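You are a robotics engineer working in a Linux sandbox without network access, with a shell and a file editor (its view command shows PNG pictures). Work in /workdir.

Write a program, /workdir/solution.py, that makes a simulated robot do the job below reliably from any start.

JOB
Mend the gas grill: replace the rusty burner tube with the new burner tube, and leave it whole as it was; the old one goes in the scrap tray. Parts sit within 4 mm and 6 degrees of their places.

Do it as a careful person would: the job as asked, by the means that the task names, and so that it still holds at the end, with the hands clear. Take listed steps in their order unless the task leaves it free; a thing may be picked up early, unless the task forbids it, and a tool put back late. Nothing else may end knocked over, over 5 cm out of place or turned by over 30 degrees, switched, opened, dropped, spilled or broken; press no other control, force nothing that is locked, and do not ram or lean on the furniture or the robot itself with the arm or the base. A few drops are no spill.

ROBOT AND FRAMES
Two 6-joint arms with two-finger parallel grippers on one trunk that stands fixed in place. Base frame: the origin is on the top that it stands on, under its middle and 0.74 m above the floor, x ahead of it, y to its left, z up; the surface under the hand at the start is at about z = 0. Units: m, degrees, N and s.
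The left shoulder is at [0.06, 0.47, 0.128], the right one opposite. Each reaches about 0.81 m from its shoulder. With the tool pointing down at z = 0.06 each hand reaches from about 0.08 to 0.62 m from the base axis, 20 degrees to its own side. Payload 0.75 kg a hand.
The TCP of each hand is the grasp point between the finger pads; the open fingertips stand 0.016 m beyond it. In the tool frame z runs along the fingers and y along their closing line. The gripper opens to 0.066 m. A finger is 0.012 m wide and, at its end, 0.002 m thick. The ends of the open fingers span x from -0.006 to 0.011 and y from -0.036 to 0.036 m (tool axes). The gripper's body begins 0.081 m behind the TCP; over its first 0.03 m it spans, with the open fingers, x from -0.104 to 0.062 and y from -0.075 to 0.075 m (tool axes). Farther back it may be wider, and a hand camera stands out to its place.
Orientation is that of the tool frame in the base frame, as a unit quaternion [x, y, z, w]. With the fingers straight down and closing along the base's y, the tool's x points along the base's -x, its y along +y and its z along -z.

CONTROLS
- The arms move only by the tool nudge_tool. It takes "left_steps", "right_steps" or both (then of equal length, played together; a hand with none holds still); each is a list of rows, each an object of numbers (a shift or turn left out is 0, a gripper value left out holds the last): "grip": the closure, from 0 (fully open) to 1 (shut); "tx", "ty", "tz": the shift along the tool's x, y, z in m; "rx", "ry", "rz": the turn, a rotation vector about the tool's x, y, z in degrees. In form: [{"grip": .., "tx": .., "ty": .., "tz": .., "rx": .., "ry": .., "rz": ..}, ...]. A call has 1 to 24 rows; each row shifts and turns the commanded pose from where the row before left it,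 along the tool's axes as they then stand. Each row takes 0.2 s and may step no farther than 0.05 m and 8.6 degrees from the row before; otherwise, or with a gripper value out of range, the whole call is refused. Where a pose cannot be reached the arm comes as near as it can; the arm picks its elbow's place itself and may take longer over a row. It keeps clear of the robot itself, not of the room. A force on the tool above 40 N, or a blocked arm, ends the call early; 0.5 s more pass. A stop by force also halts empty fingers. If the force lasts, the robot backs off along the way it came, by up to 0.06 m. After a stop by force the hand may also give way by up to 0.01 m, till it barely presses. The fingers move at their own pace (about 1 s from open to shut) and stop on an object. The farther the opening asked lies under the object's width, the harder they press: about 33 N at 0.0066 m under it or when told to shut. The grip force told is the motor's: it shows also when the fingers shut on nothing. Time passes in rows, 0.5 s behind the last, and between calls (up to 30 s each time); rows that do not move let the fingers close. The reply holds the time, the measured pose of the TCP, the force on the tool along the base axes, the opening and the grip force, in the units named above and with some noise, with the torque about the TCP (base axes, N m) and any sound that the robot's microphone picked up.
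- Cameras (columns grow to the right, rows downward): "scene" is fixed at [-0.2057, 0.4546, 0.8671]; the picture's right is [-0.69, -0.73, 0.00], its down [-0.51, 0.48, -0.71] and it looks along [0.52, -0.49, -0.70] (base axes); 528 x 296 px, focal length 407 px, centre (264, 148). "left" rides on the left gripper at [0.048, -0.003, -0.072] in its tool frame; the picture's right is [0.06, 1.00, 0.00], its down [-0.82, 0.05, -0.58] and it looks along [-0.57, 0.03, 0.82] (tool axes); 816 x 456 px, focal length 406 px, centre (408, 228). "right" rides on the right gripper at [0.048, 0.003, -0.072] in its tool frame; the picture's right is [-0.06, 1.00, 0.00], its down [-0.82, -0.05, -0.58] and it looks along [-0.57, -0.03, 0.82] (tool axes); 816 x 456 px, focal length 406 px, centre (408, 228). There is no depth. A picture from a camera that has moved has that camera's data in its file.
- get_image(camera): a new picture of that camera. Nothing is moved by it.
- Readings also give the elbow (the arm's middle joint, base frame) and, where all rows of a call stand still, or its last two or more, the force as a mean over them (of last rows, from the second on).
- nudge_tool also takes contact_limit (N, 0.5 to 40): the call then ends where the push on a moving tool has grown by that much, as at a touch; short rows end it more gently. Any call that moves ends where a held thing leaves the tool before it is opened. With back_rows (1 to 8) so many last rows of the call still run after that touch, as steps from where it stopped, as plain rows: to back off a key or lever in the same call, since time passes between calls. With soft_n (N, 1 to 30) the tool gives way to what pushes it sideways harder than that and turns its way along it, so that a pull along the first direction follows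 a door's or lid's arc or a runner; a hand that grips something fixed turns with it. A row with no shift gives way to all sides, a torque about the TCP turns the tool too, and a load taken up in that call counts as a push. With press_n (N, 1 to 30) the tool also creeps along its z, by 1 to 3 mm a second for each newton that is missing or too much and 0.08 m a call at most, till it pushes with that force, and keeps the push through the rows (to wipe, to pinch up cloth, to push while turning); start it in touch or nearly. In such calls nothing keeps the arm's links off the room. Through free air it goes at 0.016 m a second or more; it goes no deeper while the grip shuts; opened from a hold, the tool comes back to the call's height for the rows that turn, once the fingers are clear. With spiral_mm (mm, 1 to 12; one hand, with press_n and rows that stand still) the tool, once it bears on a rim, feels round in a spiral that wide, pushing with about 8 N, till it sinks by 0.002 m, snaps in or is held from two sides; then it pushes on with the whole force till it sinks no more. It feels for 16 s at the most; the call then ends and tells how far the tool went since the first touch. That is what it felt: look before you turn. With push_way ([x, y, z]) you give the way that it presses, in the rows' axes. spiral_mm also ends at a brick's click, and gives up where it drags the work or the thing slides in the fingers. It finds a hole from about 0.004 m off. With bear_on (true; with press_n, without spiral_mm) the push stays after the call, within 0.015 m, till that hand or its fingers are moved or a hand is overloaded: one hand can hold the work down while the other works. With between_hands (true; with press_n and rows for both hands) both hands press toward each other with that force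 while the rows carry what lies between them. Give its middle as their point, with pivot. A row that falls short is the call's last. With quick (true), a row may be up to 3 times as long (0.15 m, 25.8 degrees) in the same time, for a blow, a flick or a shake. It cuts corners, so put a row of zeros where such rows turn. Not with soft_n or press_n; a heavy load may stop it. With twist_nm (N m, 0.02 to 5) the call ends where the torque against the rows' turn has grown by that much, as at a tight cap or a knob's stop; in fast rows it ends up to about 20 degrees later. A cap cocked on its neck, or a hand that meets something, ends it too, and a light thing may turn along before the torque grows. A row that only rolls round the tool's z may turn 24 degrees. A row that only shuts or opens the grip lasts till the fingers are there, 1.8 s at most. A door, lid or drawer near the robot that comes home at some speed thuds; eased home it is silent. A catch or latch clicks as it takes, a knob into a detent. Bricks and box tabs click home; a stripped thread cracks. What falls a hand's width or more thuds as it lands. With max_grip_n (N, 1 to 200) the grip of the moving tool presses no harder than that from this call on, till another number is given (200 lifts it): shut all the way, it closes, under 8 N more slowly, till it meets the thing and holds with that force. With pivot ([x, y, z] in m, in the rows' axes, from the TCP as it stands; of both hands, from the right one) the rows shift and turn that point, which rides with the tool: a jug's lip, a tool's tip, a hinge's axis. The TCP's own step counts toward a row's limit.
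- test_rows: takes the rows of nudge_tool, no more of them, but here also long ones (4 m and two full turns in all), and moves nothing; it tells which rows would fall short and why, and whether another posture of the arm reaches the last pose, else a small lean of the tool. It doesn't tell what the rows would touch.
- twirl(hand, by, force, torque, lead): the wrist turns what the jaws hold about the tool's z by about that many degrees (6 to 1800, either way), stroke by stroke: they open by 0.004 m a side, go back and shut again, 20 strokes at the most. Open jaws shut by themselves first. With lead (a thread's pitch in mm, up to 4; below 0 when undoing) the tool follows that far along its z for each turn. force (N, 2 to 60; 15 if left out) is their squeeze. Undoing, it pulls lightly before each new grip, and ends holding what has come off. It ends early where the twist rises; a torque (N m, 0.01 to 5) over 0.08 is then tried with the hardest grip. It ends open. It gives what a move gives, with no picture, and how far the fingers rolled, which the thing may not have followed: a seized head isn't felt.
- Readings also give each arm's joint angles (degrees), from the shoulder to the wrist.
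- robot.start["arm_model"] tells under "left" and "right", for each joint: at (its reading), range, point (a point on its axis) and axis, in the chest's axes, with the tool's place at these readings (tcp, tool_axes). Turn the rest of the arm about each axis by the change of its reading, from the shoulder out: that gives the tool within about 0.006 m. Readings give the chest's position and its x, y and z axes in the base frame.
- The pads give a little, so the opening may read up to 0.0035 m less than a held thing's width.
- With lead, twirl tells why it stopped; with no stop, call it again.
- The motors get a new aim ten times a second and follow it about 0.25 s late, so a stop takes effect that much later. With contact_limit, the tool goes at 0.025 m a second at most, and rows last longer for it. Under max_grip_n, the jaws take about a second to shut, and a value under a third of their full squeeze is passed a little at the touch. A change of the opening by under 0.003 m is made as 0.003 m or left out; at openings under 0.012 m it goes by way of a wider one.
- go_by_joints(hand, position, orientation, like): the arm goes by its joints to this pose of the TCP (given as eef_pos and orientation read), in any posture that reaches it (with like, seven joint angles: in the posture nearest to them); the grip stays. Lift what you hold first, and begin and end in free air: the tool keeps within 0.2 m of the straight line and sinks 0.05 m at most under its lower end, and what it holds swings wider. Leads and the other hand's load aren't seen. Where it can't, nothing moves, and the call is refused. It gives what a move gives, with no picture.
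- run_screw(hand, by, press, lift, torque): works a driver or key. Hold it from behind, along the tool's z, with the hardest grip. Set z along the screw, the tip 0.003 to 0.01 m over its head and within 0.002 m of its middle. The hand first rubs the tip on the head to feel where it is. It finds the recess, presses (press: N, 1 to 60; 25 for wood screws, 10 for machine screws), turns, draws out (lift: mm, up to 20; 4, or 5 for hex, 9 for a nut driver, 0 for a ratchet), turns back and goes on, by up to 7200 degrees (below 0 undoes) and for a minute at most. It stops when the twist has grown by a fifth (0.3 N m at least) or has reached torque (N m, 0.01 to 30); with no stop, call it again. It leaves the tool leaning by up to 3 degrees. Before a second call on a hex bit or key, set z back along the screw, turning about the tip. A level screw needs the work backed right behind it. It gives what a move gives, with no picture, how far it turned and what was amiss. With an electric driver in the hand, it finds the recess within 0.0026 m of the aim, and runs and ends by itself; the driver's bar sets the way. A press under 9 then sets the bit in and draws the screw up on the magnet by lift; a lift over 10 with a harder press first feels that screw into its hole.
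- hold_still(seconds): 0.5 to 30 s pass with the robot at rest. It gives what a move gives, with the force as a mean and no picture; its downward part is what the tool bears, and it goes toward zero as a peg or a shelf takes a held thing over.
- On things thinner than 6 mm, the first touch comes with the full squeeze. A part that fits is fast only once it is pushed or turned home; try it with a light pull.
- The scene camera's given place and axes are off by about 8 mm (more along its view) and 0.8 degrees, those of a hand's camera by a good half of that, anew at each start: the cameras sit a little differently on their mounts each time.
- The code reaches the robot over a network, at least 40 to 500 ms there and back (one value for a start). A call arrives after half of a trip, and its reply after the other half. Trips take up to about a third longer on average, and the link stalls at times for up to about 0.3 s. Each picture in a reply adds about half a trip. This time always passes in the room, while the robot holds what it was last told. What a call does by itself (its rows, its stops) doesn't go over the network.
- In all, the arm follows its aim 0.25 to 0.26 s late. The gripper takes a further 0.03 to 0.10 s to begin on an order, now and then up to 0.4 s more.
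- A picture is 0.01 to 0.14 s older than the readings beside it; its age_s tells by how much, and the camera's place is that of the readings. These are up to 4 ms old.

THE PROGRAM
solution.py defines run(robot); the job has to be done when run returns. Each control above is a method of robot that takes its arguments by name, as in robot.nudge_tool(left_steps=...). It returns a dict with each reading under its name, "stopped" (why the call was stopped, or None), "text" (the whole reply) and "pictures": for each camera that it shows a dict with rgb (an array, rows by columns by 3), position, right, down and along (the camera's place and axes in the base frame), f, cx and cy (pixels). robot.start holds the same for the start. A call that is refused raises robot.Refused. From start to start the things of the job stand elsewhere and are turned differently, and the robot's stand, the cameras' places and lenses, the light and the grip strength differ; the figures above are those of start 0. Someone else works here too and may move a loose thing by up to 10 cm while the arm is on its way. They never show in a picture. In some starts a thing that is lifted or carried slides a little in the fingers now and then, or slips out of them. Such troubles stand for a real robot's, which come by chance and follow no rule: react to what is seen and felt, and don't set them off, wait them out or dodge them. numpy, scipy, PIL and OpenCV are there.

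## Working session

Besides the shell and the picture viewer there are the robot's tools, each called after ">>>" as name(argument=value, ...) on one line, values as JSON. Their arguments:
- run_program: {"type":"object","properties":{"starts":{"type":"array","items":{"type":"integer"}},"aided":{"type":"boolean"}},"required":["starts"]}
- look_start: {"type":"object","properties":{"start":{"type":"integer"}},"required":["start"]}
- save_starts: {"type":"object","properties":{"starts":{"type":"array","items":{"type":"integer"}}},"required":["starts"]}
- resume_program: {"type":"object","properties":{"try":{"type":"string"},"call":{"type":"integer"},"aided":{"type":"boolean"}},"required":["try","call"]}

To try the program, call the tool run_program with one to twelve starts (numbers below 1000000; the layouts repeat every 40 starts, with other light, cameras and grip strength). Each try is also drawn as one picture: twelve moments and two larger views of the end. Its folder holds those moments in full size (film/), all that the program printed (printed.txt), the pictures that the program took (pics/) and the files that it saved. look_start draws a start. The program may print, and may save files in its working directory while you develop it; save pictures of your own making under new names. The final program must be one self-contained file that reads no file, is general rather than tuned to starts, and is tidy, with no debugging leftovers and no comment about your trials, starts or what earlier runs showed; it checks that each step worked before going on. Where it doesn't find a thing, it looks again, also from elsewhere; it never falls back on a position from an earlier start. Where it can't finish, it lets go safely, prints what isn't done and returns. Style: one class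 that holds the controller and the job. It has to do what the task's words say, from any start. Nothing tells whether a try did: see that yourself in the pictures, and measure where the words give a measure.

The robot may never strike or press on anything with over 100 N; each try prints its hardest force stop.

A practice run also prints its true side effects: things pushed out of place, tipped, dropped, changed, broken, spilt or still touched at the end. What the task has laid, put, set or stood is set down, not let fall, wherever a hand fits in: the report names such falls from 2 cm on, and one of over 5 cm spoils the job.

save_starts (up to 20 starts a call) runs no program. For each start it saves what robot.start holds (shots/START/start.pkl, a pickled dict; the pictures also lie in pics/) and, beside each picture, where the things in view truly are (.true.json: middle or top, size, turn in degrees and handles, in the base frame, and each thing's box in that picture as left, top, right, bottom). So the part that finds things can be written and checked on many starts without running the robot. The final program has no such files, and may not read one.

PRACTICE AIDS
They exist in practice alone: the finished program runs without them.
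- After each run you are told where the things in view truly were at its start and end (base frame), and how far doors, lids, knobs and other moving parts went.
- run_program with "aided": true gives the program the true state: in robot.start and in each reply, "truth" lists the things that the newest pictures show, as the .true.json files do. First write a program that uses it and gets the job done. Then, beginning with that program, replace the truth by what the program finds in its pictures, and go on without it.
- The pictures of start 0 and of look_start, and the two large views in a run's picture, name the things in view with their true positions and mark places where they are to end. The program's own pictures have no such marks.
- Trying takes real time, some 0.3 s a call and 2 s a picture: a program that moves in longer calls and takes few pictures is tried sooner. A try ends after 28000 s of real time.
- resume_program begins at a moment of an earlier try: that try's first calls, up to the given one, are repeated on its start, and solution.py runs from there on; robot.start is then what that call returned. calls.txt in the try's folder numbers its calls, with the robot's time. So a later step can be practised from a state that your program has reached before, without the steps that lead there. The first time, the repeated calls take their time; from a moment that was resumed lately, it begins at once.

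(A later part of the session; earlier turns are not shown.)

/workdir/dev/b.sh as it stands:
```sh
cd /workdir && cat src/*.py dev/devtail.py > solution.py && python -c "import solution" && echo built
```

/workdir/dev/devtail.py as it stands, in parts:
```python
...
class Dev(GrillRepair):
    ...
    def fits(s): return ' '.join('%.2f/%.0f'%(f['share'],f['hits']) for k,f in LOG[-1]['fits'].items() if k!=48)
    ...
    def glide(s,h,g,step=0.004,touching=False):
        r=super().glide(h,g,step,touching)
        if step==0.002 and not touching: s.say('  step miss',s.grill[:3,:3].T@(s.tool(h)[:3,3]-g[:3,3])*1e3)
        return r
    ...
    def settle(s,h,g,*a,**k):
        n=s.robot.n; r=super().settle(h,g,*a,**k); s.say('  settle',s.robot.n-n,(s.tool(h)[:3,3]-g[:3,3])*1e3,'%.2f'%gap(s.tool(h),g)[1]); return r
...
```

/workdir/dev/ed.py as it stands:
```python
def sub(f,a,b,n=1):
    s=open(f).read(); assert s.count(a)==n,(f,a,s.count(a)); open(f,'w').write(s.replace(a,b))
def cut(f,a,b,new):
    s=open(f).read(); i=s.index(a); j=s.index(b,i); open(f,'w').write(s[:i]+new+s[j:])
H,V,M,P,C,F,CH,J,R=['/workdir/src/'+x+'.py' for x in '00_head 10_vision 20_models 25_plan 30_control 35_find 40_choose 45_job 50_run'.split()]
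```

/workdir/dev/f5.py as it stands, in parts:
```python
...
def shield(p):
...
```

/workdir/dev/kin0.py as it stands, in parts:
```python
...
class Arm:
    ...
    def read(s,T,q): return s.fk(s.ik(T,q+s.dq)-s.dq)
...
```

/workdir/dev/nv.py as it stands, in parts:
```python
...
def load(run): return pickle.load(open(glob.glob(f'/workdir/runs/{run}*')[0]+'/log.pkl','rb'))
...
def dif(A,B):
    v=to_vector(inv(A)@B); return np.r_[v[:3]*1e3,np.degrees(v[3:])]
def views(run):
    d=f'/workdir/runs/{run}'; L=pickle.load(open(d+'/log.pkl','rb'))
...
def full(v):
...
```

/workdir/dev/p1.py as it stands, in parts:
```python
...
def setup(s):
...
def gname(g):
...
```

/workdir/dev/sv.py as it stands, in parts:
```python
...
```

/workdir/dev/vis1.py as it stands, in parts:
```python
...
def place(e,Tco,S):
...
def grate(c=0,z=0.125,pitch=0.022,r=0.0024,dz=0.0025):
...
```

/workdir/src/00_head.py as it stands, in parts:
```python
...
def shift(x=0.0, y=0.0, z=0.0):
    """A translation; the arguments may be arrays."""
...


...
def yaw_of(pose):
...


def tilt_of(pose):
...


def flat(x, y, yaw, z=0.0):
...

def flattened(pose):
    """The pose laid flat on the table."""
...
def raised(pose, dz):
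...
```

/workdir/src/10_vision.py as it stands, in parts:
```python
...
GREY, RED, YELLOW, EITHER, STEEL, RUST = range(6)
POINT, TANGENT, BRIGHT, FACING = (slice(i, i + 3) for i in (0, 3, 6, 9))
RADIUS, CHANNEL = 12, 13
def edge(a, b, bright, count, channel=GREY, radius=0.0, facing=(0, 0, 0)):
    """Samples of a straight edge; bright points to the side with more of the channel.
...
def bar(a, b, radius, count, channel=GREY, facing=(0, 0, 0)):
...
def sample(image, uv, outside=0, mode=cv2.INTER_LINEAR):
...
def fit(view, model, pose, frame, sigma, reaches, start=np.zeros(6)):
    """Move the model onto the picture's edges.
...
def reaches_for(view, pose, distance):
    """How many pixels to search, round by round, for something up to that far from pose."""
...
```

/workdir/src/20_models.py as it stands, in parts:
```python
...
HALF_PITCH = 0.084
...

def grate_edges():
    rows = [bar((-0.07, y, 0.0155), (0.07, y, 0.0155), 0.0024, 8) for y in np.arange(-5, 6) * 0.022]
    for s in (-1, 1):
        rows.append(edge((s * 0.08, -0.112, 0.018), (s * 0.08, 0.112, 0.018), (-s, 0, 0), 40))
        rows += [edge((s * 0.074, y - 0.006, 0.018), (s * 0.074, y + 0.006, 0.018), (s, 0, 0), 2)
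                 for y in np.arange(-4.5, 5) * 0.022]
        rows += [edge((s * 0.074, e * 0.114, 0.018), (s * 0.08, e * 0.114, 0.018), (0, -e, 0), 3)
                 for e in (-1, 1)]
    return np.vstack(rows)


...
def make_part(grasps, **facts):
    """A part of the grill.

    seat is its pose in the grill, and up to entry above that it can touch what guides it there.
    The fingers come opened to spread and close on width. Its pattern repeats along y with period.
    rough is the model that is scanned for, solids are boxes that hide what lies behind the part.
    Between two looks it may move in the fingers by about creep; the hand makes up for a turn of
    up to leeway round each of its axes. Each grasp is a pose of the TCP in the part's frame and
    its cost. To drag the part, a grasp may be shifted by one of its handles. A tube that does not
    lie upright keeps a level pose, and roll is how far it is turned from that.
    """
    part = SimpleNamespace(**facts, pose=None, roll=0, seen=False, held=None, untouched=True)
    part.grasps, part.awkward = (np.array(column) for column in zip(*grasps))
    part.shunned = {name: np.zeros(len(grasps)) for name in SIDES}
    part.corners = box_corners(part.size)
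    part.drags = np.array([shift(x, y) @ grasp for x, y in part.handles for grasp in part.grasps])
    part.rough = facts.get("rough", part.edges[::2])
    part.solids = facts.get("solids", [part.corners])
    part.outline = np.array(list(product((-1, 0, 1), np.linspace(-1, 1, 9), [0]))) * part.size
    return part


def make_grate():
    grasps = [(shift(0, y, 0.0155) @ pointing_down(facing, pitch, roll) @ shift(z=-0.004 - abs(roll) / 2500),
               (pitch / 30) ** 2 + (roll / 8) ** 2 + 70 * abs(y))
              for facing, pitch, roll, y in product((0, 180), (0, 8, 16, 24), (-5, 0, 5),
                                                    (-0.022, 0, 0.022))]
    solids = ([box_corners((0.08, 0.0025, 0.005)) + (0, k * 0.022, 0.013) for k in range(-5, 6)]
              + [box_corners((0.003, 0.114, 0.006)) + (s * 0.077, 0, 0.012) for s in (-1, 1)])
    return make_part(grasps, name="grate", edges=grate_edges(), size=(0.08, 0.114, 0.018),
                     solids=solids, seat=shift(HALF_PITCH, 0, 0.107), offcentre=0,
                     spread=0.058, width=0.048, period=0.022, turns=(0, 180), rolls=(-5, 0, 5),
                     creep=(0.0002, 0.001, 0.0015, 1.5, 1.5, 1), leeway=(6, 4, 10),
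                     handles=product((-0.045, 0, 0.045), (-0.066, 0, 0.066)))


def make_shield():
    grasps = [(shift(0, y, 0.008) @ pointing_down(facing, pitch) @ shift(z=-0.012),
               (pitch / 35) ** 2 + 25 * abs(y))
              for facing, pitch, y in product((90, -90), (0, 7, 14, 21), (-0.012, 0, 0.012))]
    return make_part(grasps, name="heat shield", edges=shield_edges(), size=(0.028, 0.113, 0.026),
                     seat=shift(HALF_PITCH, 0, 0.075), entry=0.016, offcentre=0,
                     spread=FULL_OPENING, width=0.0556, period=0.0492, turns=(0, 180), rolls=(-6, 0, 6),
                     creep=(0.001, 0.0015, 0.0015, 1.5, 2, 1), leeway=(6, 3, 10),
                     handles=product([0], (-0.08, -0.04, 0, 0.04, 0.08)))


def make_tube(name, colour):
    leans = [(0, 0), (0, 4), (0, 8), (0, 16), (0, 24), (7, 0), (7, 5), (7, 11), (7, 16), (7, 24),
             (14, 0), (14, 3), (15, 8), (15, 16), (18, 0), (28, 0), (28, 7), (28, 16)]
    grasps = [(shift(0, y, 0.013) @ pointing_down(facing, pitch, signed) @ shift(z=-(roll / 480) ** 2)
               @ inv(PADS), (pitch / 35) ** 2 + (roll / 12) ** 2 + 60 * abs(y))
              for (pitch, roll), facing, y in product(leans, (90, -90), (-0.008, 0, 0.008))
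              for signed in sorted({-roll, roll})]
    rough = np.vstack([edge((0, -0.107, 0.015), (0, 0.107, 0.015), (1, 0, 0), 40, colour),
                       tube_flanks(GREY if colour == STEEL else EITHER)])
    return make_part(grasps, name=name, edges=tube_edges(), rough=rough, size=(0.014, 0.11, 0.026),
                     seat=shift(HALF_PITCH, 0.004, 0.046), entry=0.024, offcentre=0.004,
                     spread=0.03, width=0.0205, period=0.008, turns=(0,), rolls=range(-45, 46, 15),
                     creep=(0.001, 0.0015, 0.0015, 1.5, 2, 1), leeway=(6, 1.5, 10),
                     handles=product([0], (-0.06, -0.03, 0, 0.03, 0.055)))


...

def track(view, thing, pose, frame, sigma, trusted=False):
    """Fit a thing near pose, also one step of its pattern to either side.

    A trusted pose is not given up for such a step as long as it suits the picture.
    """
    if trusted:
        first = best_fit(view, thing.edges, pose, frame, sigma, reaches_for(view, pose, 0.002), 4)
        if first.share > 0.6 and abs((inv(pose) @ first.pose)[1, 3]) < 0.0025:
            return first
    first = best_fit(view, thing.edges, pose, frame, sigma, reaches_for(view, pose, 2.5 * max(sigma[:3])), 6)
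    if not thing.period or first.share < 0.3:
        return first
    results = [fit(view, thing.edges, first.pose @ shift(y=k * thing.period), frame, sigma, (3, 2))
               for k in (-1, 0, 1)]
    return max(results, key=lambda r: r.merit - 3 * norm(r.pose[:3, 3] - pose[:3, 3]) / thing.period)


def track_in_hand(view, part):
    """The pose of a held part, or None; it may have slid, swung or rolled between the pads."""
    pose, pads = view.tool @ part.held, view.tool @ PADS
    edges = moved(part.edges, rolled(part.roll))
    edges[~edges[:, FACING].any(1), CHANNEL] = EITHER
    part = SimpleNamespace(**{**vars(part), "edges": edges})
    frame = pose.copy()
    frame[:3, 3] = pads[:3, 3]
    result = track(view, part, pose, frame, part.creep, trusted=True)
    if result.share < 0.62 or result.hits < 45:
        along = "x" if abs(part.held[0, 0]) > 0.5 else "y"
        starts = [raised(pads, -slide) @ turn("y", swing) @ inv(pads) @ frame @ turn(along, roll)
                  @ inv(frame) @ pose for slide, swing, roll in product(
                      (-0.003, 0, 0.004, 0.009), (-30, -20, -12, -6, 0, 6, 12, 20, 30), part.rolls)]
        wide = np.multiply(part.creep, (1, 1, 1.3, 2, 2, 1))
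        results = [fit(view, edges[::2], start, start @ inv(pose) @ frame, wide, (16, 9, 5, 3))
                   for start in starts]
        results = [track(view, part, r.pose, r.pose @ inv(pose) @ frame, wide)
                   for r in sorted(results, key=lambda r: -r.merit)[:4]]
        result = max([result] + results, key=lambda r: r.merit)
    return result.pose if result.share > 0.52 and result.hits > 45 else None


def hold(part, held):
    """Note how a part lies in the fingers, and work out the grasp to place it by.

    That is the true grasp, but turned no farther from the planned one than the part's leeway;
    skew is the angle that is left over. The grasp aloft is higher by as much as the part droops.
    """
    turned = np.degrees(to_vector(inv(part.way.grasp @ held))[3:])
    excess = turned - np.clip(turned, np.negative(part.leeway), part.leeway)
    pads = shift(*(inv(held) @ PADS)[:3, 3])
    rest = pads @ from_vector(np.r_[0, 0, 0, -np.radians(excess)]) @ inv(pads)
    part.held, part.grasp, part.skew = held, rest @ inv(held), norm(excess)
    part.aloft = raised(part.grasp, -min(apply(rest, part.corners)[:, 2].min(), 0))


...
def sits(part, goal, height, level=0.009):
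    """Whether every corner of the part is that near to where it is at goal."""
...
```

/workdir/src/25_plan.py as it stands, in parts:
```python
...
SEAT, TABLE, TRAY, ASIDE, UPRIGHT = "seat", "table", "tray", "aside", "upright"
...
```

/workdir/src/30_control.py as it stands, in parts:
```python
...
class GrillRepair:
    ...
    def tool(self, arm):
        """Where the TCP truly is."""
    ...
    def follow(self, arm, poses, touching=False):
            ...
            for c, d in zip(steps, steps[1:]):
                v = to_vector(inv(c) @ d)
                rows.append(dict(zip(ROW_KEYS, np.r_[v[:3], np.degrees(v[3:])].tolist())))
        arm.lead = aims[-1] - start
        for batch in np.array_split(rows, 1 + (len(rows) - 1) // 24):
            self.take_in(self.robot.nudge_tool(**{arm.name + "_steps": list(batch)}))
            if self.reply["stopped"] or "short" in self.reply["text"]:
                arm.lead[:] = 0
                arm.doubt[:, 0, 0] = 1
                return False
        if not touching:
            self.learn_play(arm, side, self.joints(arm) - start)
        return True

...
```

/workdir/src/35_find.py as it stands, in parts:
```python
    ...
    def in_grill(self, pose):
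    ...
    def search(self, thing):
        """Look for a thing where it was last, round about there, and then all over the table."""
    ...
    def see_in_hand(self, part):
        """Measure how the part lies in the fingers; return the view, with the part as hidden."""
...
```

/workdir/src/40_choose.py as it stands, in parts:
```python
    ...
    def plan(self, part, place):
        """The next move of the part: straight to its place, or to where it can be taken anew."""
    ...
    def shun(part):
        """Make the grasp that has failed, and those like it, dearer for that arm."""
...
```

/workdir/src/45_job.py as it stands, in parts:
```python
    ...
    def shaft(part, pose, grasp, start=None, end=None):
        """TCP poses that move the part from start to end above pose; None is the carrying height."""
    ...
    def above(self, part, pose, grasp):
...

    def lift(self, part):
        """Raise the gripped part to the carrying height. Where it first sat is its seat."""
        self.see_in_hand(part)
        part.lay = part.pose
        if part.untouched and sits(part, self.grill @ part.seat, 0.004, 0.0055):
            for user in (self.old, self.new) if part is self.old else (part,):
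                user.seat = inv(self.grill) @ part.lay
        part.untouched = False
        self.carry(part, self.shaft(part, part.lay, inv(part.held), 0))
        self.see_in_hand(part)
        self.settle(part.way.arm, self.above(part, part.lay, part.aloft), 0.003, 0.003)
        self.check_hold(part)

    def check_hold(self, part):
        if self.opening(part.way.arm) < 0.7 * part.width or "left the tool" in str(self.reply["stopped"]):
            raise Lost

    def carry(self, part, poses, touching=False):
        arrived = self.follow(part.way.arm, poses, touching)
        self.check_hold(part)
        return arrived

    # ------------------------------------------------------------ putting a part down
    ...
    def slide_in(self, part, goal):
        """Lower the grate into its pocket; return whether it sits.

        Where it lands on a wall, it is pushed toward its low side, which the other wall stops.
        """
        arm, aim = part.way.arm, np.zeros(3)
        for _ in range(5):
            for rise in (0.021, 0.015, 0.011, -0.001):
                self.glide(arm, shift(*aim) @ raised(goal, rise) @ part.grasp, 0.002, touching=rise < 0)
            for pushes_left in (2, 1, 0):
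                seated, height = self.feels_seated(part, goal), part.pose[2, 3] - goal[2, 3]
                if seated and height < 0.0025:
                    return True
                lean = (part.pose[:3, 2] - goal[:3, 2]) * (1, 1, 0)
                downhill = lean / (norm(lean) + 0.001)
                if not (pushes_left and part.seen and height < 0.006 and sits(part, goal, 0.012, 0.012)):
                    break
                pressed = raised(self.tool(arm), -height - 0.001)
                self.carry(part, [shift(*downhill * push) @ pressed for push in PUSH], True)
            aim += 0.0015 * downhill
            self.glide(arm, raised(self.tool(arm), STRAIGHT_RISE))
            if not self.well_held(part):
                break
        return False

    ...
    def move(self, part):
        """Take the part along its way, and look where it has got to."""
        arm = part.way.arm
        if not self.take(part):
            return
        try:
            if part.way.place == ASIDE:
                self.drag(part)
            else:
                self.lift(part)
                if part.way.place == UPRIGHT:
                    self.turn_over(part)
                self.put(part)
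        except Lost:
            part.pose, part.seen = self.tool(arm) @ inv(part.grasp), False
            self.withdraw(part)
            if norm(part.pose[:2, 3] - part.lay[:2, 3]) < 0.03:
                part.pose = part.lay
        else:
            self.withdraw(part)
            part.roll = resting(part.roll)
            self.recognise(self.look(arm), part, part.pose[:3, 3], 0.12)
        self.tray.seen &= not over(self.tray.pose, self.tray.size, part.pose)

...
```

View /workdir/dev/a.png

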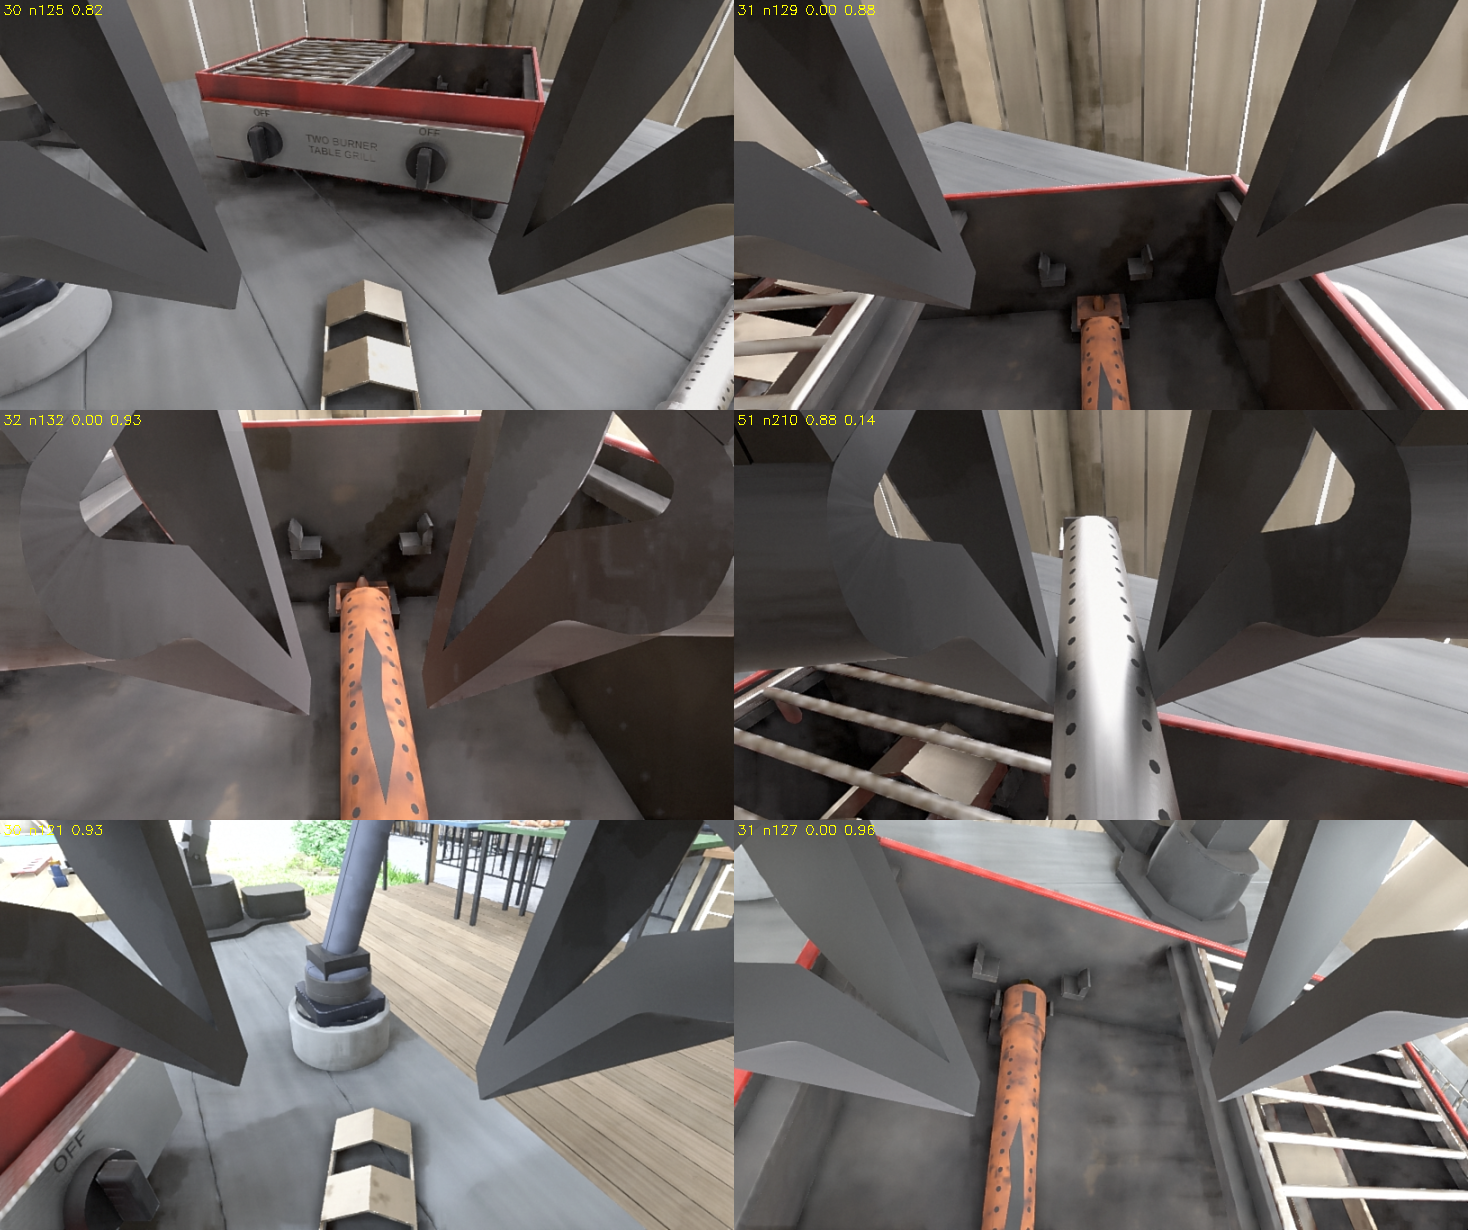

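```bash
cd /workdir/dev; python - <<'E'
import glob,re,numpy as np
np.set_printoptions(suppress=True,linewidth=200,precision=2)
S={};first={}
for f in sorted(glob.glob('../runs/02[0-7]*/log.txt')+glob.glob('../runs/030*/log.txt')):
    part=None;prev=''
    for l in open(f):
        m=re.search(r'PLAN (grate|heat shield|rusty tube|new tube)',l)
        if m: part=m.group(1)
        m=re.search(r'in hand ([0-9.]+)/(\d+).*slide \[([^\]]*)\]',l)
        if m:
            S.setdefault(part,[]).append(float(m.group(1)))
            if 'grip True' in prev and ' at [' in l: first.setdefault(part,[]).append([float(m.group(1))]+[float(x) for x in m.group(3).split()])
        prev=l
for p,s in S.items(): print(p,len(s),np.percentile(s,[1,3,5,10,25,50,75,90]))
for p,s in first.items():
    s=np.array(s); print(p,len(s),'mean',s.mean(0),'sd',s.std(0),'max',np.abs(s).max(0))
E
python sv.py 2 0.9 030_start138:19,80,85,100
```

```text
grate 877 [0.62 0.63 0.64 0.66 0.71 0.78 0.84 0.87]
heat shield 418 [0.75 0.78 0.81 0.84 0.89 0.92 0.94 0.95]
rusty tube 279 [0.76 0.77 0.8  0.82 0.86 0.89 0.91 0.93]
new tube 327 [0.71 0.76 0.79 0.83 0.87 0.89 0.91 0.93]
grate 85 mean [ 0.79 -0.02 -0.22  0.3   0.03  0.04  0.05] sd [0.08 0.14 0.55 0.7  0.2  0.45 0.24] max [0.9 0.4 1.5 2.1 0.8 1.5 1.1]
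heat shield 51 mean [ 0.91  0.09  0.37  0.28  0.03 -0.02  0.03] sd [0.04 0.53 0.53 0.74 0.18 0.18 0.12] max [0.95 1.3  1.5  2.4  0.5  0.4  0.4 ]
rusty tube 50 mean [0.86 0.06 0.2  0.4  0.   0.01 0.  ] sd [0.04 0.52 0.74 0.86 0.19 0.31 0.17] max [0.92 1.1  2.4  4.3  0.7  1.   0.4 ]
```

View /workdir/dev/a.png

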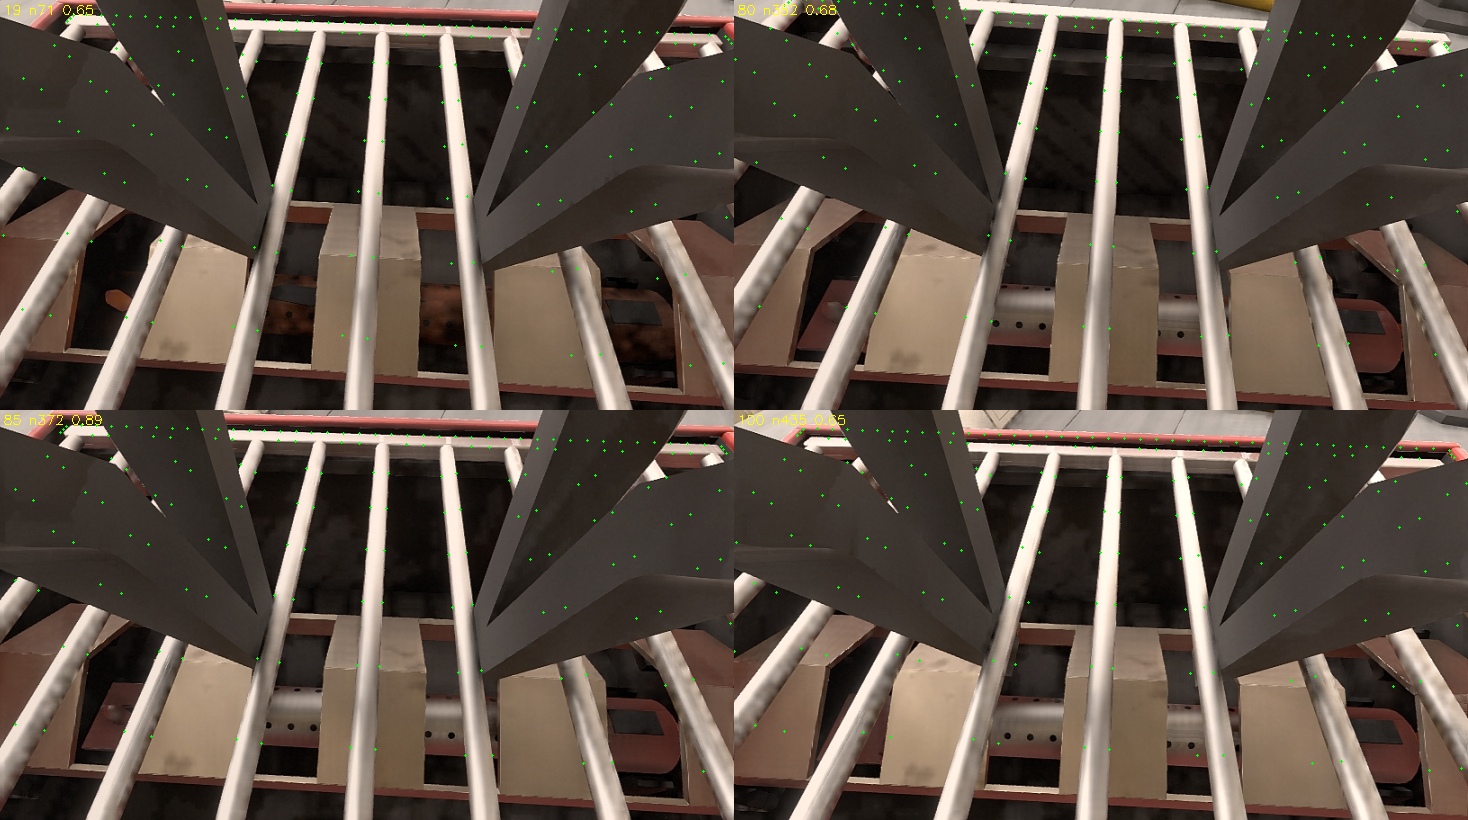

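```bash
cd /workdir/dev; cat > g1.py <<'E'
# benchmark of grate in-hand tracking: g1.py variant k n
from nv import *
cv2.setNumThreads(1)
import os
N0=len(grate_edges()) if len(sys.argv)<5 else int(sys.argv[4])
def cases():
    if os.path.exists('gcases.pkl'): return pickle.load(open('gcases.pkl','rb'))
    out=[]
    for run in sorted(r.split('/')[-1] for p in ('020','021','027','030') for r in glob.glob(f'/workdir/runs/{p}*')):
        V=views(run); last=None
        for i,v in enumerate(V):
            f=v.fits.get(N0)
            if f is None or v.tool is None: continue
            held=0.044<v.op<0.05
            if held and last is not None:
                prior=last[1] if last[0] else inv(v.tool)@last[2]
                ts=[t for t in v.truth or [] if t['name']=='grill grate' and 'centre' in t]
                c=(f['pose']@[0,0,0.009,1])[:3]
                if ts and not(run=='030_start138' and i>110):
                    t=min(ts,key=lambda t:norm(c-t['centre'])); d=dict(vars(v)); d.pop('fits'); d.pop('truth')
                    out.append(dict(run=run,i=i,v=d,prior=prior,t=t,first=not last[0]))
            last=(held,inv(v.tool)@f['pose'],f['pose'])
    pickle.dump(out,open('gcases.pkl','wb')); return out
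if __name__=='__main__':
    C=cases(); var=sys.argv[1]; exec(open('g1v.py').read()); res=[]; held=None; t0=time.time()
    runs=sorted({c['run'] for c in C})[int(sys.argv[2])::int(sys.argv[3])]
    for c in C:
        if c['run'] not in runs: continue
        v=full(SimpleNamespace(**c['v'])); p=G
        p.held=c['prior'] if c['first'] or held is None else held
        T=track_in_hand(v,p); ok=T is not None
        if not ok: T=v.tool@p.held
        held=inv(v.tool)@T; e=p.edges.copy(); e[~e[:,FACING].any(1),CHANNEL]=EITHER
        r=fit(v,e,T,T,(1e-4,)*3+(.05,)*3,(2,))
        res.append(dict(run=c['run'],i=c['i'],ok=ok,share=r.share,hits=r.hits,T=T,held=held,t=c['t'],first=c['first']))
    pickle.dump(res,open(f'/tmp/g_{var}_{sys.argv[2]}.pkl','wb')); print(var,len(res),'%.0f s'%(time.time()-t0))
E
cat > g1v.py <<'E'
G=make_grate()
def rich(lower=True,dense=8,top_inner=True):
    rows=[bar((-0.07,y,0.0155),(0.07,y,0.0155),0.0024,dense) for y in np.arange(-5,6)*0.022]
    for s in (-1,1):
        rows.append(edge((s*0.08,-0.112,0.018),(s*0.08,0.112,0.018),(-s,0,0),40))
        if top_inner: rows+=[edge((s*0.074,y-0.006,0.018),(s*0.074,y+0.006,0.018),(s,0,0),2) for y in np.arange(-4.5,5)*0.022]
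        if lower: rows+=[edge((s*0.074,y-0.006,0.012),(s*0.074,y+0.006,0.012),(0,0,1),3,EITHER,facing=(-s*0.7,0,0)) for y in np.arange(-4.5,5)*0.022]
        rows+=[edge((s*0.074,e*0.114,0.018),(s*0.08,e*0.114,0.018),(0,-e,0),3) for e in (-1,1)]
    return np.vstack(rows)
if 'L' in var: G.edges=rich()
if 'D' in var: G.edges=rich('L' in var,16)
if 'T' in var:
    _t=track_in_hand
    src=open('/workdir/src/20_models.py').read(); a=src.index('def track(view'); b=src.index('def hold(')
    exec(src[a:b].replace('reaches_for(view, pose, 0.002), 4)','reaches_for(view, pose, 0.002), 14)'))
E
cat > g2.py <<'E'
from nv import *
for var in sys.argv[1:]:
    R=sum((pickle.load(open(f,'rb')) for f in sorted(glob.glob(f'/tmp/g_{var}_?.pkl'))),[])
    te=np.array([tilt_of(r['T'])-r['t'].get('tilt',0) for r in R]); ye=np.array([(yaw_of(r['T'])-r['t']['yaw']+90)%180-90 for r in R])
    ze=np.array([(r['T']@[0,0,0.009,1])[2]-r['t']['centre'][2] for r in R])*1e3
    for run in {r['run'] for r in R}:
        m=np.array([r['run']==run and r['T'][2,3]>0.09 for r in R]); m2=np.array([r['run']==run for r in R]); ze[m2]-=np.median(ze[m]); ye[m2]-=np.median(ye[m])
    print(var,len(R),'blind',sum(not r['ok'] for r in R),'share',np.percentile([r['share'] for r in R],[1,5,25,50,75]),'| tilt>1.5:',(abs(te)>1.5).sum(),'>2.2:',(abs(te)>2.2).sum(),'rms %.2f'%te.std(),'| z>2.5:',(abs(ze)>2.5).sum(),'rms %.2f'%ze.std(),'| yaw rms %.2f'%ye.std())
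E
python g1.py A 0 2 & sleep 45; python g1.py A 1 2; wait; for v in L LD; do python g1.py $v 0 2 & python g1.py $v 1 2; wait; done; python g2.py A L LD
```

```text
A 234 40 s
A 264 83 s
L 234 64 s
L 264 83 s
LD 234 67 s
LD 264 90 s
A 498 blind 7 share [0.36 0.64 0.75 0.81 0.85] | tilt>1.5: 31 >2.2: 13 rms 1.19 | z>2.5: 28 rms 1.47 | yaw rms 0.32
L 498 blind 2 share [0.6  0.64 0.72 0.76 0.79] | tilt>1.5: 12 >2.2: 3 rms 0.85 | z>2.5: 19 rms 1.38 | yaw rms 0.31
LD 498 blind 2 share [0.62 0.65 0.74 0.77 0.8 ] | tilt>1.5: 6 >2.2: 2 rms 1.06 | z>2.5: 17 rms 1.36 | yaw rms 0.30
```

```bash
cd /workdir/dev; cat >> g1v.py <<'E'
if 'N' in var: G.edges=rich(True,16,False)
if 'W' in var:
    src=open('/workdir/src/20_models.py').read(); a=src.index('def track(view'); b=src.index('def hold(')
    exec(src[a:b].replace('result.share < 0.62','result.share < 0.7'))
E
for v in LDT N LDW; do python g1.py $v 0 2 & python g1.py $v 1 2; wait; done; python g2.py LD LDT N LDW; python - <<'E'
from nv import *
R=sum((pickle.load(open(f,'rb')) for f in sorted(glob.glob(f'/tmp/g_LD_?.pkl'))),[])
for r in R:
    te=tilt_of(r['T'])-r['t'].get('tilt',0)
    if abs(te)>1.5 or not r['ok']: print(r['run'],r['i'],r['ok'],'%.2f/%.0f'%(r['share'],r['hits']),'tilt %.1f true %s z %.3f'%(tilt_of(r['T']),r['t'].get('tilt'),r['T'][2,3]))
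E
```

```text
LDT 234 102 s
LDT 264 121 s
N 234 58 s
N 264 80 s
LDW 234 130 s
LDW 264 161 s
LD 498 blind 2 share [0.62 0.65 0.74 0.77 0.8 ] | tilt>1.5: 6 >2.2: 2 rms 1.06 | z>2.5: 17 rms 1.36 | yaw rms 0.30
LDT 498 blind 2 share [0.62 0.65 0.74 0.78 0.81] | tilt>1.5: 6 >2.2: 1 rms 1.05 | z>2.5: 17 rms 1.35 | yaw rms 0.30
N 498 blind 2 share [0.62 0.65 0.74 0.78 0.81] | tilt>1.5: 8 >2.2: 2 rms 1.07 | z>2.5: 17 rms 1.36 | yaw rms 0.30
LDW 498 blind 2 share [0.62 0.67 0.74 0.78 0.81] | tilt>1.5: 5 >2.2: 1 rms 1.04 | z>2.5: 16 rms 1.35 | yaw rms 0.29
027_start122 86 True 0.66/99 tilt 1.1 true 3 z 0.139
027_start130 95 True 0.63/82 tilt 4.7 true 3 z 0.111
027_start130 99 True 0.67/86 tilt 4.7 true 3 z 0.111
027_start130 104 True 0.62/79 tilt 1.8 true 0 z 0.107
021_start111 105 False 0.37/62 tilt 0.5 true 0 z 0.107
021_start111 106 False 0.30/52 tilt 0.5 true 21 z 0.144
027_start131 77 True 0.66/99 tilt 0.5 true 3 z 0.112
```

```bash
cd /workdir/dev; grep PLAN ../runs/030_start129/log.txt | cut -c1-150; cat p5.py | head -40; grep -h "moved" ../runs/0{20,21,27,30}*/printed.txt | grep -o "[0-9]*:moved [a-z]*" | wc -l; grep -h -B1 "" /dev/null; python - <<'E'
import glob,re
for f in sorted(glob.glob('/workdir/runs/0[123]*/log.txt')):
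    for l in open(f):
        m=re.search(r'recognise (.*?) True .*\((.*)\).* \[ *([-0-9.]+) +([-0-9.]+) +([-0-9.]+) +([-0-9.]+) +([-0-9.]+) +([-0-9.]+) *\] TRUE',l)
        if m and (float(m.group(3))**2+float(m.group(4))**2)**.5>35: print(f.split('/')[3],m.group(1),m.group(2)[:28],m.group(3),m.group(4),m.group(8))
E
```

```text
[57 v16] PLAN grate table -> table left 2.3 (-0 p16 r0 y0) (0.435 0.515 0.000 yaw 0 tilt 0.0)
[93 v23] PLAN heat shield table -> table right 1.2 (+90 p14 r0 y-1) (0.330 -0.430 0.000 yaw -90 tilt 0.0)
[125 v30] PLAN rusty tube tray -> tray right 0.5 (+90 p14 r0 y0) (0.351 -0.286 0.004 yaw -90 tilt 0.0)
[125 v30] PLAN rusty tube tray -> tray right 0.5 (+90 p14 r0 y0) (0.351 -0.286 0.004 yaw -90 tilt 0.0)
[157 v38] PLAN new tube seat -> table right 12.9 (+90 p0 r16 y-0) (0.090 -0.205 0.000 yaw 30 tilt 0.0)
[188 v45] PLAN new tube seat -> seat right 1.0 (+90 p18 r0 y0) (0.290 -0.009 0.046 yaw -86 tilt 0.3)
[197 v47] PLAN new tube seat -> aside right 50.8 (+87 p6 r24 y-68) (0.111 -0.187 0.001 yaw -2 tilt 0.1)
from p1 import *
for s in map(int,sys.argv[1:]):
    x=setup(s); out=[]; t0=time.time()
    for p,pl in ((x.grate,TABLE),(x.shield,TABLE),(x.old,TRAY)):
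        for k in range(3):
            w=x.plan(p,pl); p.pose=w.goal
            if p is x.old: out.append(f"old>{w.place[:2]}:{w.arm.name[0]}{w.cost:.1f}{gname(w.grasp)}")
            if w.place==pl: break
    p=x.new; p.roll=180
    for k in range(7):
        w=x.plan(p,UPRIGHT if p.roll else SEAT); p.pose=flattened(w.goal)
        out.append(f"{w.place[:2]}:{w.arm.name[0]}{w.cost:.1f}{gname(w.grasp)}")
        if w.place==UPRIGHT: p.roll={180:98,98:0}[p.roll]
        if w.place==SEAT: break
    print(s,'%.0fs'%(time.time()-t0),' '.join(out),flush=True)
11
019_start45 rusty tube 0.612 0.416 0.002 yaw -105 t 8.6 58.3 0.6
019_start53 grate 0.385 0.090 0.111 yaw -125 t -34.7 128.7 11.8
019_start53 grate 0.180 0.236 0.001 yaw 135 ti 3.4 -67.7 -0.1
019_start62 heat shield 0.394 -0.665 0.000 yaw -106  83.1 26.5 -0.6
019_start69 grate 0.014 -0.213 -0.001 yaw 14 t -62. -7.5 -0.
020_start104 grate 0.176 0.051 0.002 yaw -131 t 16.9 88.1 3.4
020_start95 new tube 0.210 -0.120 0.003 yaw 152 t 23. 56.6 1.9
021_start107 new tube 0.360 -0.069 -0.001 yaw -100 -35.4 -80.8 -3.
021_start107 grate 0.385 0.219 0.117 yaw -124 t 37.3 -10.8 -17.1
021_start109 grate 0.018 -0.197 -0.000 yaw 16 t -66. 24.5 0.6
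021_start110 grate 0.387 0.529 0.000 yaw 89 til -36.2 50. -0.7
021_start111 grate 0.352 0.190 0.129 yaw -81 ti -81.5 -24.2 1.4
021_start111 grate 0.338 0.332 0.108 yaw -83 ti -141.5 6.7 -1.5
021_start113 new tube 0.494 -0.214 0.000 yaw -87 t 8.8 89.6 0.5
021_start116 new tube 0.263 -0.289 -0.000 yaw -94  -55.2 -71.9 -5.9
027_start122 new tube 0.086 -0.147 -0.000 yaw 119  -22.4 88.8 -1.6
027_start127 new tube 0.382 -0.086 -0.000 yaw 141  -52. 6. -24.6
027_start131 new tube 0.245 -0.170 0.001 yaw 94 ti 31.2 -26.5 2.6
027_start131 new tube 0.283 -0.165 0.001 yaw 95 ti 1.9 -38.8 0.7
028_start1 new tube 0.202 -0.099 -0.001 yaw 79 t 63.9 -3. -9.
029_start7 new tube 0.227 -0.059 0.001 yaw 143 t 77.9 40.9 29.3
030_start129 new tube 0.011 -0.227 0.001 yaw -2 ti -79.6 19.9 -32.
030_start133 new tube 0.241 -0.179 0.002 yaw -72 t -43.6 -27.6 -8.4
030_start135 new tube 0.413 -0.084 -0.003 yaw -119 -49.4 -31.9 -8.5
030_start138 new tube 0.093 -0.197 0.001 yaw -152  65.6 15.4 37.5
```

```bash
cd /workdir; cat > /tmp/e.py <<'E'
exec(open('/workdir/dev/ed.py').read())
sub(M,'''def grate_edges():
    rows = [bar((-0.07, y, 0.0155), (0.07, y, 0.0155), 0.0024, 8) for y in np.arange(-5, 6) * 0.022]
    for s in (-1, 1):
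        rows.append(edge((s * 0.08, -0.112, 0.018), (s * 0.08, 0.112, 0.018), (-s, 0, 0), 40))
        rows += [edge((s * 0.074, y - 0.006, 0.018), (s * 0.074, y + 0.006, 0.018), (s, 0, 0), 2)
                 for y in np.arange(-4.5, 5) * 0.022]
''','''def grate_edges(fine=False):
    rows = [bar((-0.07, y, 0.0155), (0.07, y, 0.0155), 0.0024, 16 if fine else 8)
            for y in np.arange(-5, 6) * 0.022]
    for s in (-1, 1):
        rows.append(edge((s * 0.08, -0.112, 0.018), (s * 0.08, 0.112, 0.018), (-s, 0, 0), 40))
        for y in np.arange(-4.5, 5) * 0.022:
            rows.append(edge((s * 0.074, y - 0.006, 0.018), (s * 0.074, y + 0.006, 0.018), (s, 0, 0), 2))
            if fine:
                rows.append(edge((s * 0.074, y - 0.006, 0.012), (s * 0.074, y + 0.006, 0.012), (0, 0, 1), 3,
                                 EITHER, facing=(-0.7 * s, 0, 0)))
''')
sub(M,'''    return make_part(grasps, name="grate", edges=grate_edges(), size=(0.08, 0.114, 0.018),
                     solids=solids, seat=shift(HALF_PITCH, 0, 0.107), offcentre=0,
''','''    return make_part(grasps, name="grate", edges=grate_edges(fine=True), rough=grate_edges()[::2],
                     size=(0.08, 0.114, 0.018), solids=solids,
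                     seat=shift(HALF_PITCH, 0, 0.107), entry=0.021, offcentre=0, stages=(),
''')
sub(M,"entry=0.016, offcentre=0,","entry=0.016, offcentre=0, stages=(),")
sub(M,"entry=0.024, offcentre=0.004,","entry=0.024, offcentre=0.004, stages=(0.01, 0.03),")
sub(M,'''    seat is its pose in the grill, and up to entry above that it can touch what guides it there.
''','''    seat is its pose in the grill, and up to entry above that it can touch what guides it there.
    Where something could catch it on the way up, it halts at the heights of stages.
''')
sub(M,'''    leans = [(0, 0), (0, 4), (0, 8), (0, 16), (0, 24), (7, 0), (7, 5), (7, 11), (7, 16), (7, 24),
             (14, 0), (14, 3), (15, 8), (15, 16), (18, 0), (28, 0), (28, 7), (28, 16)]
''','''    leans = [(0, 0), (0, 4), (0, 8), (0, 16), (0, 24), (0, 32), (0, 38), (7, 0), (7, 5), (7, 11), (7, 16),
             (7, 24), (14, 0), (14, 3), (15, 8), (15, 16), (15, 32), (18, 0), (28, 0), (28, 7), (28, 16)]
''')
sub(M,"result.share < 0.62 or result.hits < 45","result.share < 0.7 or result.hits < 45")
sub(J,"for rise in (0.021, 0.015, 0.011, -0.001):","for rise in (part.entry, 0.015, 0.011, -0.001):")
cut(J,"    def lift(self, part):","    def check_hold",'''    def lift(self, part):
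        """Raise the gripped part to the carrying height, or lower it again if it catches; tell which."""
        self.see_in_hand(part)
        part.lay = part.pose
        if part.untouched and sits(part, self.grill @ part.seat, 0.004, 0.0055):
            for user in (self.old, self.new) if part is self.old else (part,):
                user.seat = inv(self.grill) @ raised(flattened(part.lay), part.lay[2, 3])
        part.untouched = False
        arm, grasp = part.way.arm, inv(part.held)
        stages = part.stages if self.in_grill(part.lay) else ()
        if (all(self.settle(arm, raised(part.lay, rise) @ grasp, 0.001, 0.003) for rise in stages)
                and self.carry(part, self.shaft(part, part.lay, grasp, max(stages, default=0)))):
            self.see_in_hand(part)
            self.settle(arm, self.above(part, part.lay, part.aloft), 0.003, 0.003)
            self.check_hold(part)
            return True
        self.check_hold(part)
        self.shun(part)
        self.glide(arm, part.lay @ grasp, touching=True)
        return False

''')
sub(J,'''            else:
                self.lift(part)
                if part''','''            elif self.lift(part):
                if part''')
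sub(C,'''                arm.doubt[:, 0, 0] = 1
''','''                arm.doubt[:, 0, 0] = 1
                self.grill_seen &= "force" not in str(self.reply["stopped"])
''')
E
python /tmp/e.py; cd dev; cat p1.py | head -30; cat > g3.py <<'E'
# grate recognise: old vs fine model on logged open-finger views
from nv import *
import random
A,B=grate_edges(),grate_edges(True); out=[]; random.seed(1)
for run in sorted(r.split('/')[-1] for p in ('021','027','030') for r in glob.glob(f'/workdir/runs/{p}*')):
    V=[v for v in views(run)[:110] if len(A) in v.fits and v.op>0.055 and v.fits[len(A)]['share']>0.5]
    for v in random.sample(V,min(5,len(V))):
        v=full(v); T=v.fits[len(A)]['pose']; r=[fit(v,E,T,T,(.003,)*3+(1.5,2,1.5),(5,3,2)) for E in (A,B)]
        out.append([r[0].share,r[1].share,*dif(r[0].pose,r[1].pose)])
out=np.array(out); print(len(out)); print(np.percentile(out,[0,2,10,50,90,100],axis=0))
E
python g3.py
```

```text
from nv import *
def setup(s):
    tr=truth(s); x=GrillRepair.__new__(GrillRepair); x.grill=thing(tr,'gas grill'); x.arms=x.left,x.right=make_arm('left'),make_arm('right')
    x.grate,x.shield,x.old,x.new=x.parts=[make_grate(),make_shield(),make_tube('old',RUST),make_tube('new',STEEL)]
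    for p in x.parts: p.pose=x.grill@p.seat
    x.new.pose=thing(tr,'burner tube',lambda t:t['centre'][2]<0.03)
    x.tray=make_tray(); x.tray.pose=thing(tr,'scrap tray'); x.leaf=thing(tr,'leaflet')
    if x.leaf is None: x.leaf=flat(0.9,-0.6,-90)
    x.bare=footprints([(x.leaf,(0.21,0.097,0.26))])==0
    X,Y=np.meshgrid(np.arange(321)*0.005-0.5,np.arange(321)*0.005-0.8); x.bare&=(np.abs(Y)<0.63)&(X>-0.05)
    return x
def gname(g):
    z=g[:3,2]; return '(%+.0f p%.0f r%.0f y%.0f)'%(np.degrees(np.arctan2(-g[1,0],-g[0,0])),np.degrees(np.arcsin(-g[2,0])),np.degrees(np.arcsin(g[2,1])),1e3*(g@shift(z=0.007))[1,3])
def leafdist(x,P):
    L=apply(inv(x.leaf),P.reshape(-1,3)); sg=np.sign((inv(x.leaf)@[0,0,0,1])[1]); y=L[:,1]*sg
    front=(y-0.097+L[:,2]*0.193/0.265)*0.81
    return np.max([front,np.abs(L[:,0])-0.21,L[:,2]-0.265,-y-0.097],0).min()
def boxdist(T,size,P):
    L=apply(inv(T),P.reshape(-1,3)); return np.max([np.abs(L[:,0])-size[0],np.abs(L[:,1])-size[1],L[:,2]-size[2]],0).min()
if __name__=='__main__':
  for s in map(int,sys.argv[1:]) if sys.argv[1:] else range(40):
    x=setup(s); out=[]; t0=time.time()
    for p,pl in ((x.grate,TABLE),(x.shield,TABLE),(x.old,TRAY),(x.new,SEAT),(x.shield,SEAT),(x.grate,SEAT)):
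        for k in range(3):
            w=x.plan(p,pl); h=w.arm; ls=[]; tops=[]; ds=[]
            for T in (p.pose,w.goal):
                lean=LEANS[lift_costs(h,p,T,w.grasp[None]).argmin()]; tops.append(lifted(h,p,T,lean)@w.grasp); ls.append(lean)
                ds+=[norm(wrist_of(h,T@w.grasp)),norm(wrist_of(h,tops[-1]))]
            path=np.concatenate([arc(h,*tops),[p.pose@w.grasp,w.goal@w.grasp]]); pts=np.concatenate([apply(path,gripper_points(p.spread)),apply(path@inv(w.grasp),p.outline)],1)
            dl=leafdist(x,pts); dm=boxdist(*ROBOT_BOXES[0],pts); dg=min(boxdist(x.grill,b,pts[:-2]) for b in GRILL_BOXES)
172
[[ 0.51  0.45 -1.04 -0.21 -0.63 -0.28 -0.97 -0.22]
 [ 0.61  0.59 -0.72 -0.12 -0.53 -0.13 -0.44 -0.13]
 [ 0.73  0.69 -0.46 -0.06 -0.22 -0.06 -0.29 -0.08]
 [ 0.84  0.8   0.02 -0.01 -0.01 -0.   -0.01 -0.01]
 [ 0.92  0.87  0.46  0.05  0.11  0.08  0.29  0.07]
 [ 0.97  0.92  1.45  0.17  0.79  0.35  0.77  0.15]]
```

```bash
cd /workdir/dev; cat > p6.py <<'E'
from p1 import *
x=setup(9); x.grate.pose=flat(0.435,0.515,0); x.shield.pose=flat(0.33,-0.43,-90); x.old.pose=flat(0.35,-0.286,-90,0.004)
for pose in ((0.011,-0.227,-2),(0.0,-0.2,20),(0.0,-0.19,60),(0.02,-0.15,-30),(-0.01,-0.22,90)):
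    x.new.pose=flat(*pose); out=[]; t0=time.time()
    for k in range(4):
        w=x.plan(x.new,SEAT); x.new.pose=w.goal; out.append(f"{w.place[:2]}:{w.arm.name[0]}{w.cost:.1f}{gname(w.grasp)}{w.goal[:2,3]}")
        if w.place==SEAT or w.cost>30: break
    print(pose,'%.0fs'%(time.time()-t0),*out)
E
python p6.py; cd ..; bash dev/b.sh
```

```text
(0.011, -0.227, -2) 6s ta:r13.0(+90 p0 r32 y-0)[ 0.33 -0.55] se:r1.0(-90 p0 r-8 y0)[ 0.29 -0.01]
(0.0, -0.2, 20) 5s ta:r13.6(+82 p13 r32 y-9)[ 0.4  -0.56] se:r2.6(-90 p0 r-8 y0)[ 0.29 -0.01]
(0.0, -0.19, 60) 1s as:r3.6(+90 p28 r0 y-60)[ 0.08 -0.19] se:r0.8(+90 p18 r0 y-0)[ 0.29 -0.01]
(0.02, -0.15, -30) 5s ta:r15.5(-90 p0 r-38 y0)[ 0.12 -0.22] se:r1.4(+90 p18 r0 y-0)[ 0.29 -0.01]
(-0.01, -0.22, 90) 5s as:r4.4(+90 p28 r0 y-60)[ 0.07 -0.24] ta:r4.6(+90 p18 r0 y-0)[ 0.42 -0.53] se:r1.2(+90 p14 r0 y-0)[ 0.29 -0.01]
built
```

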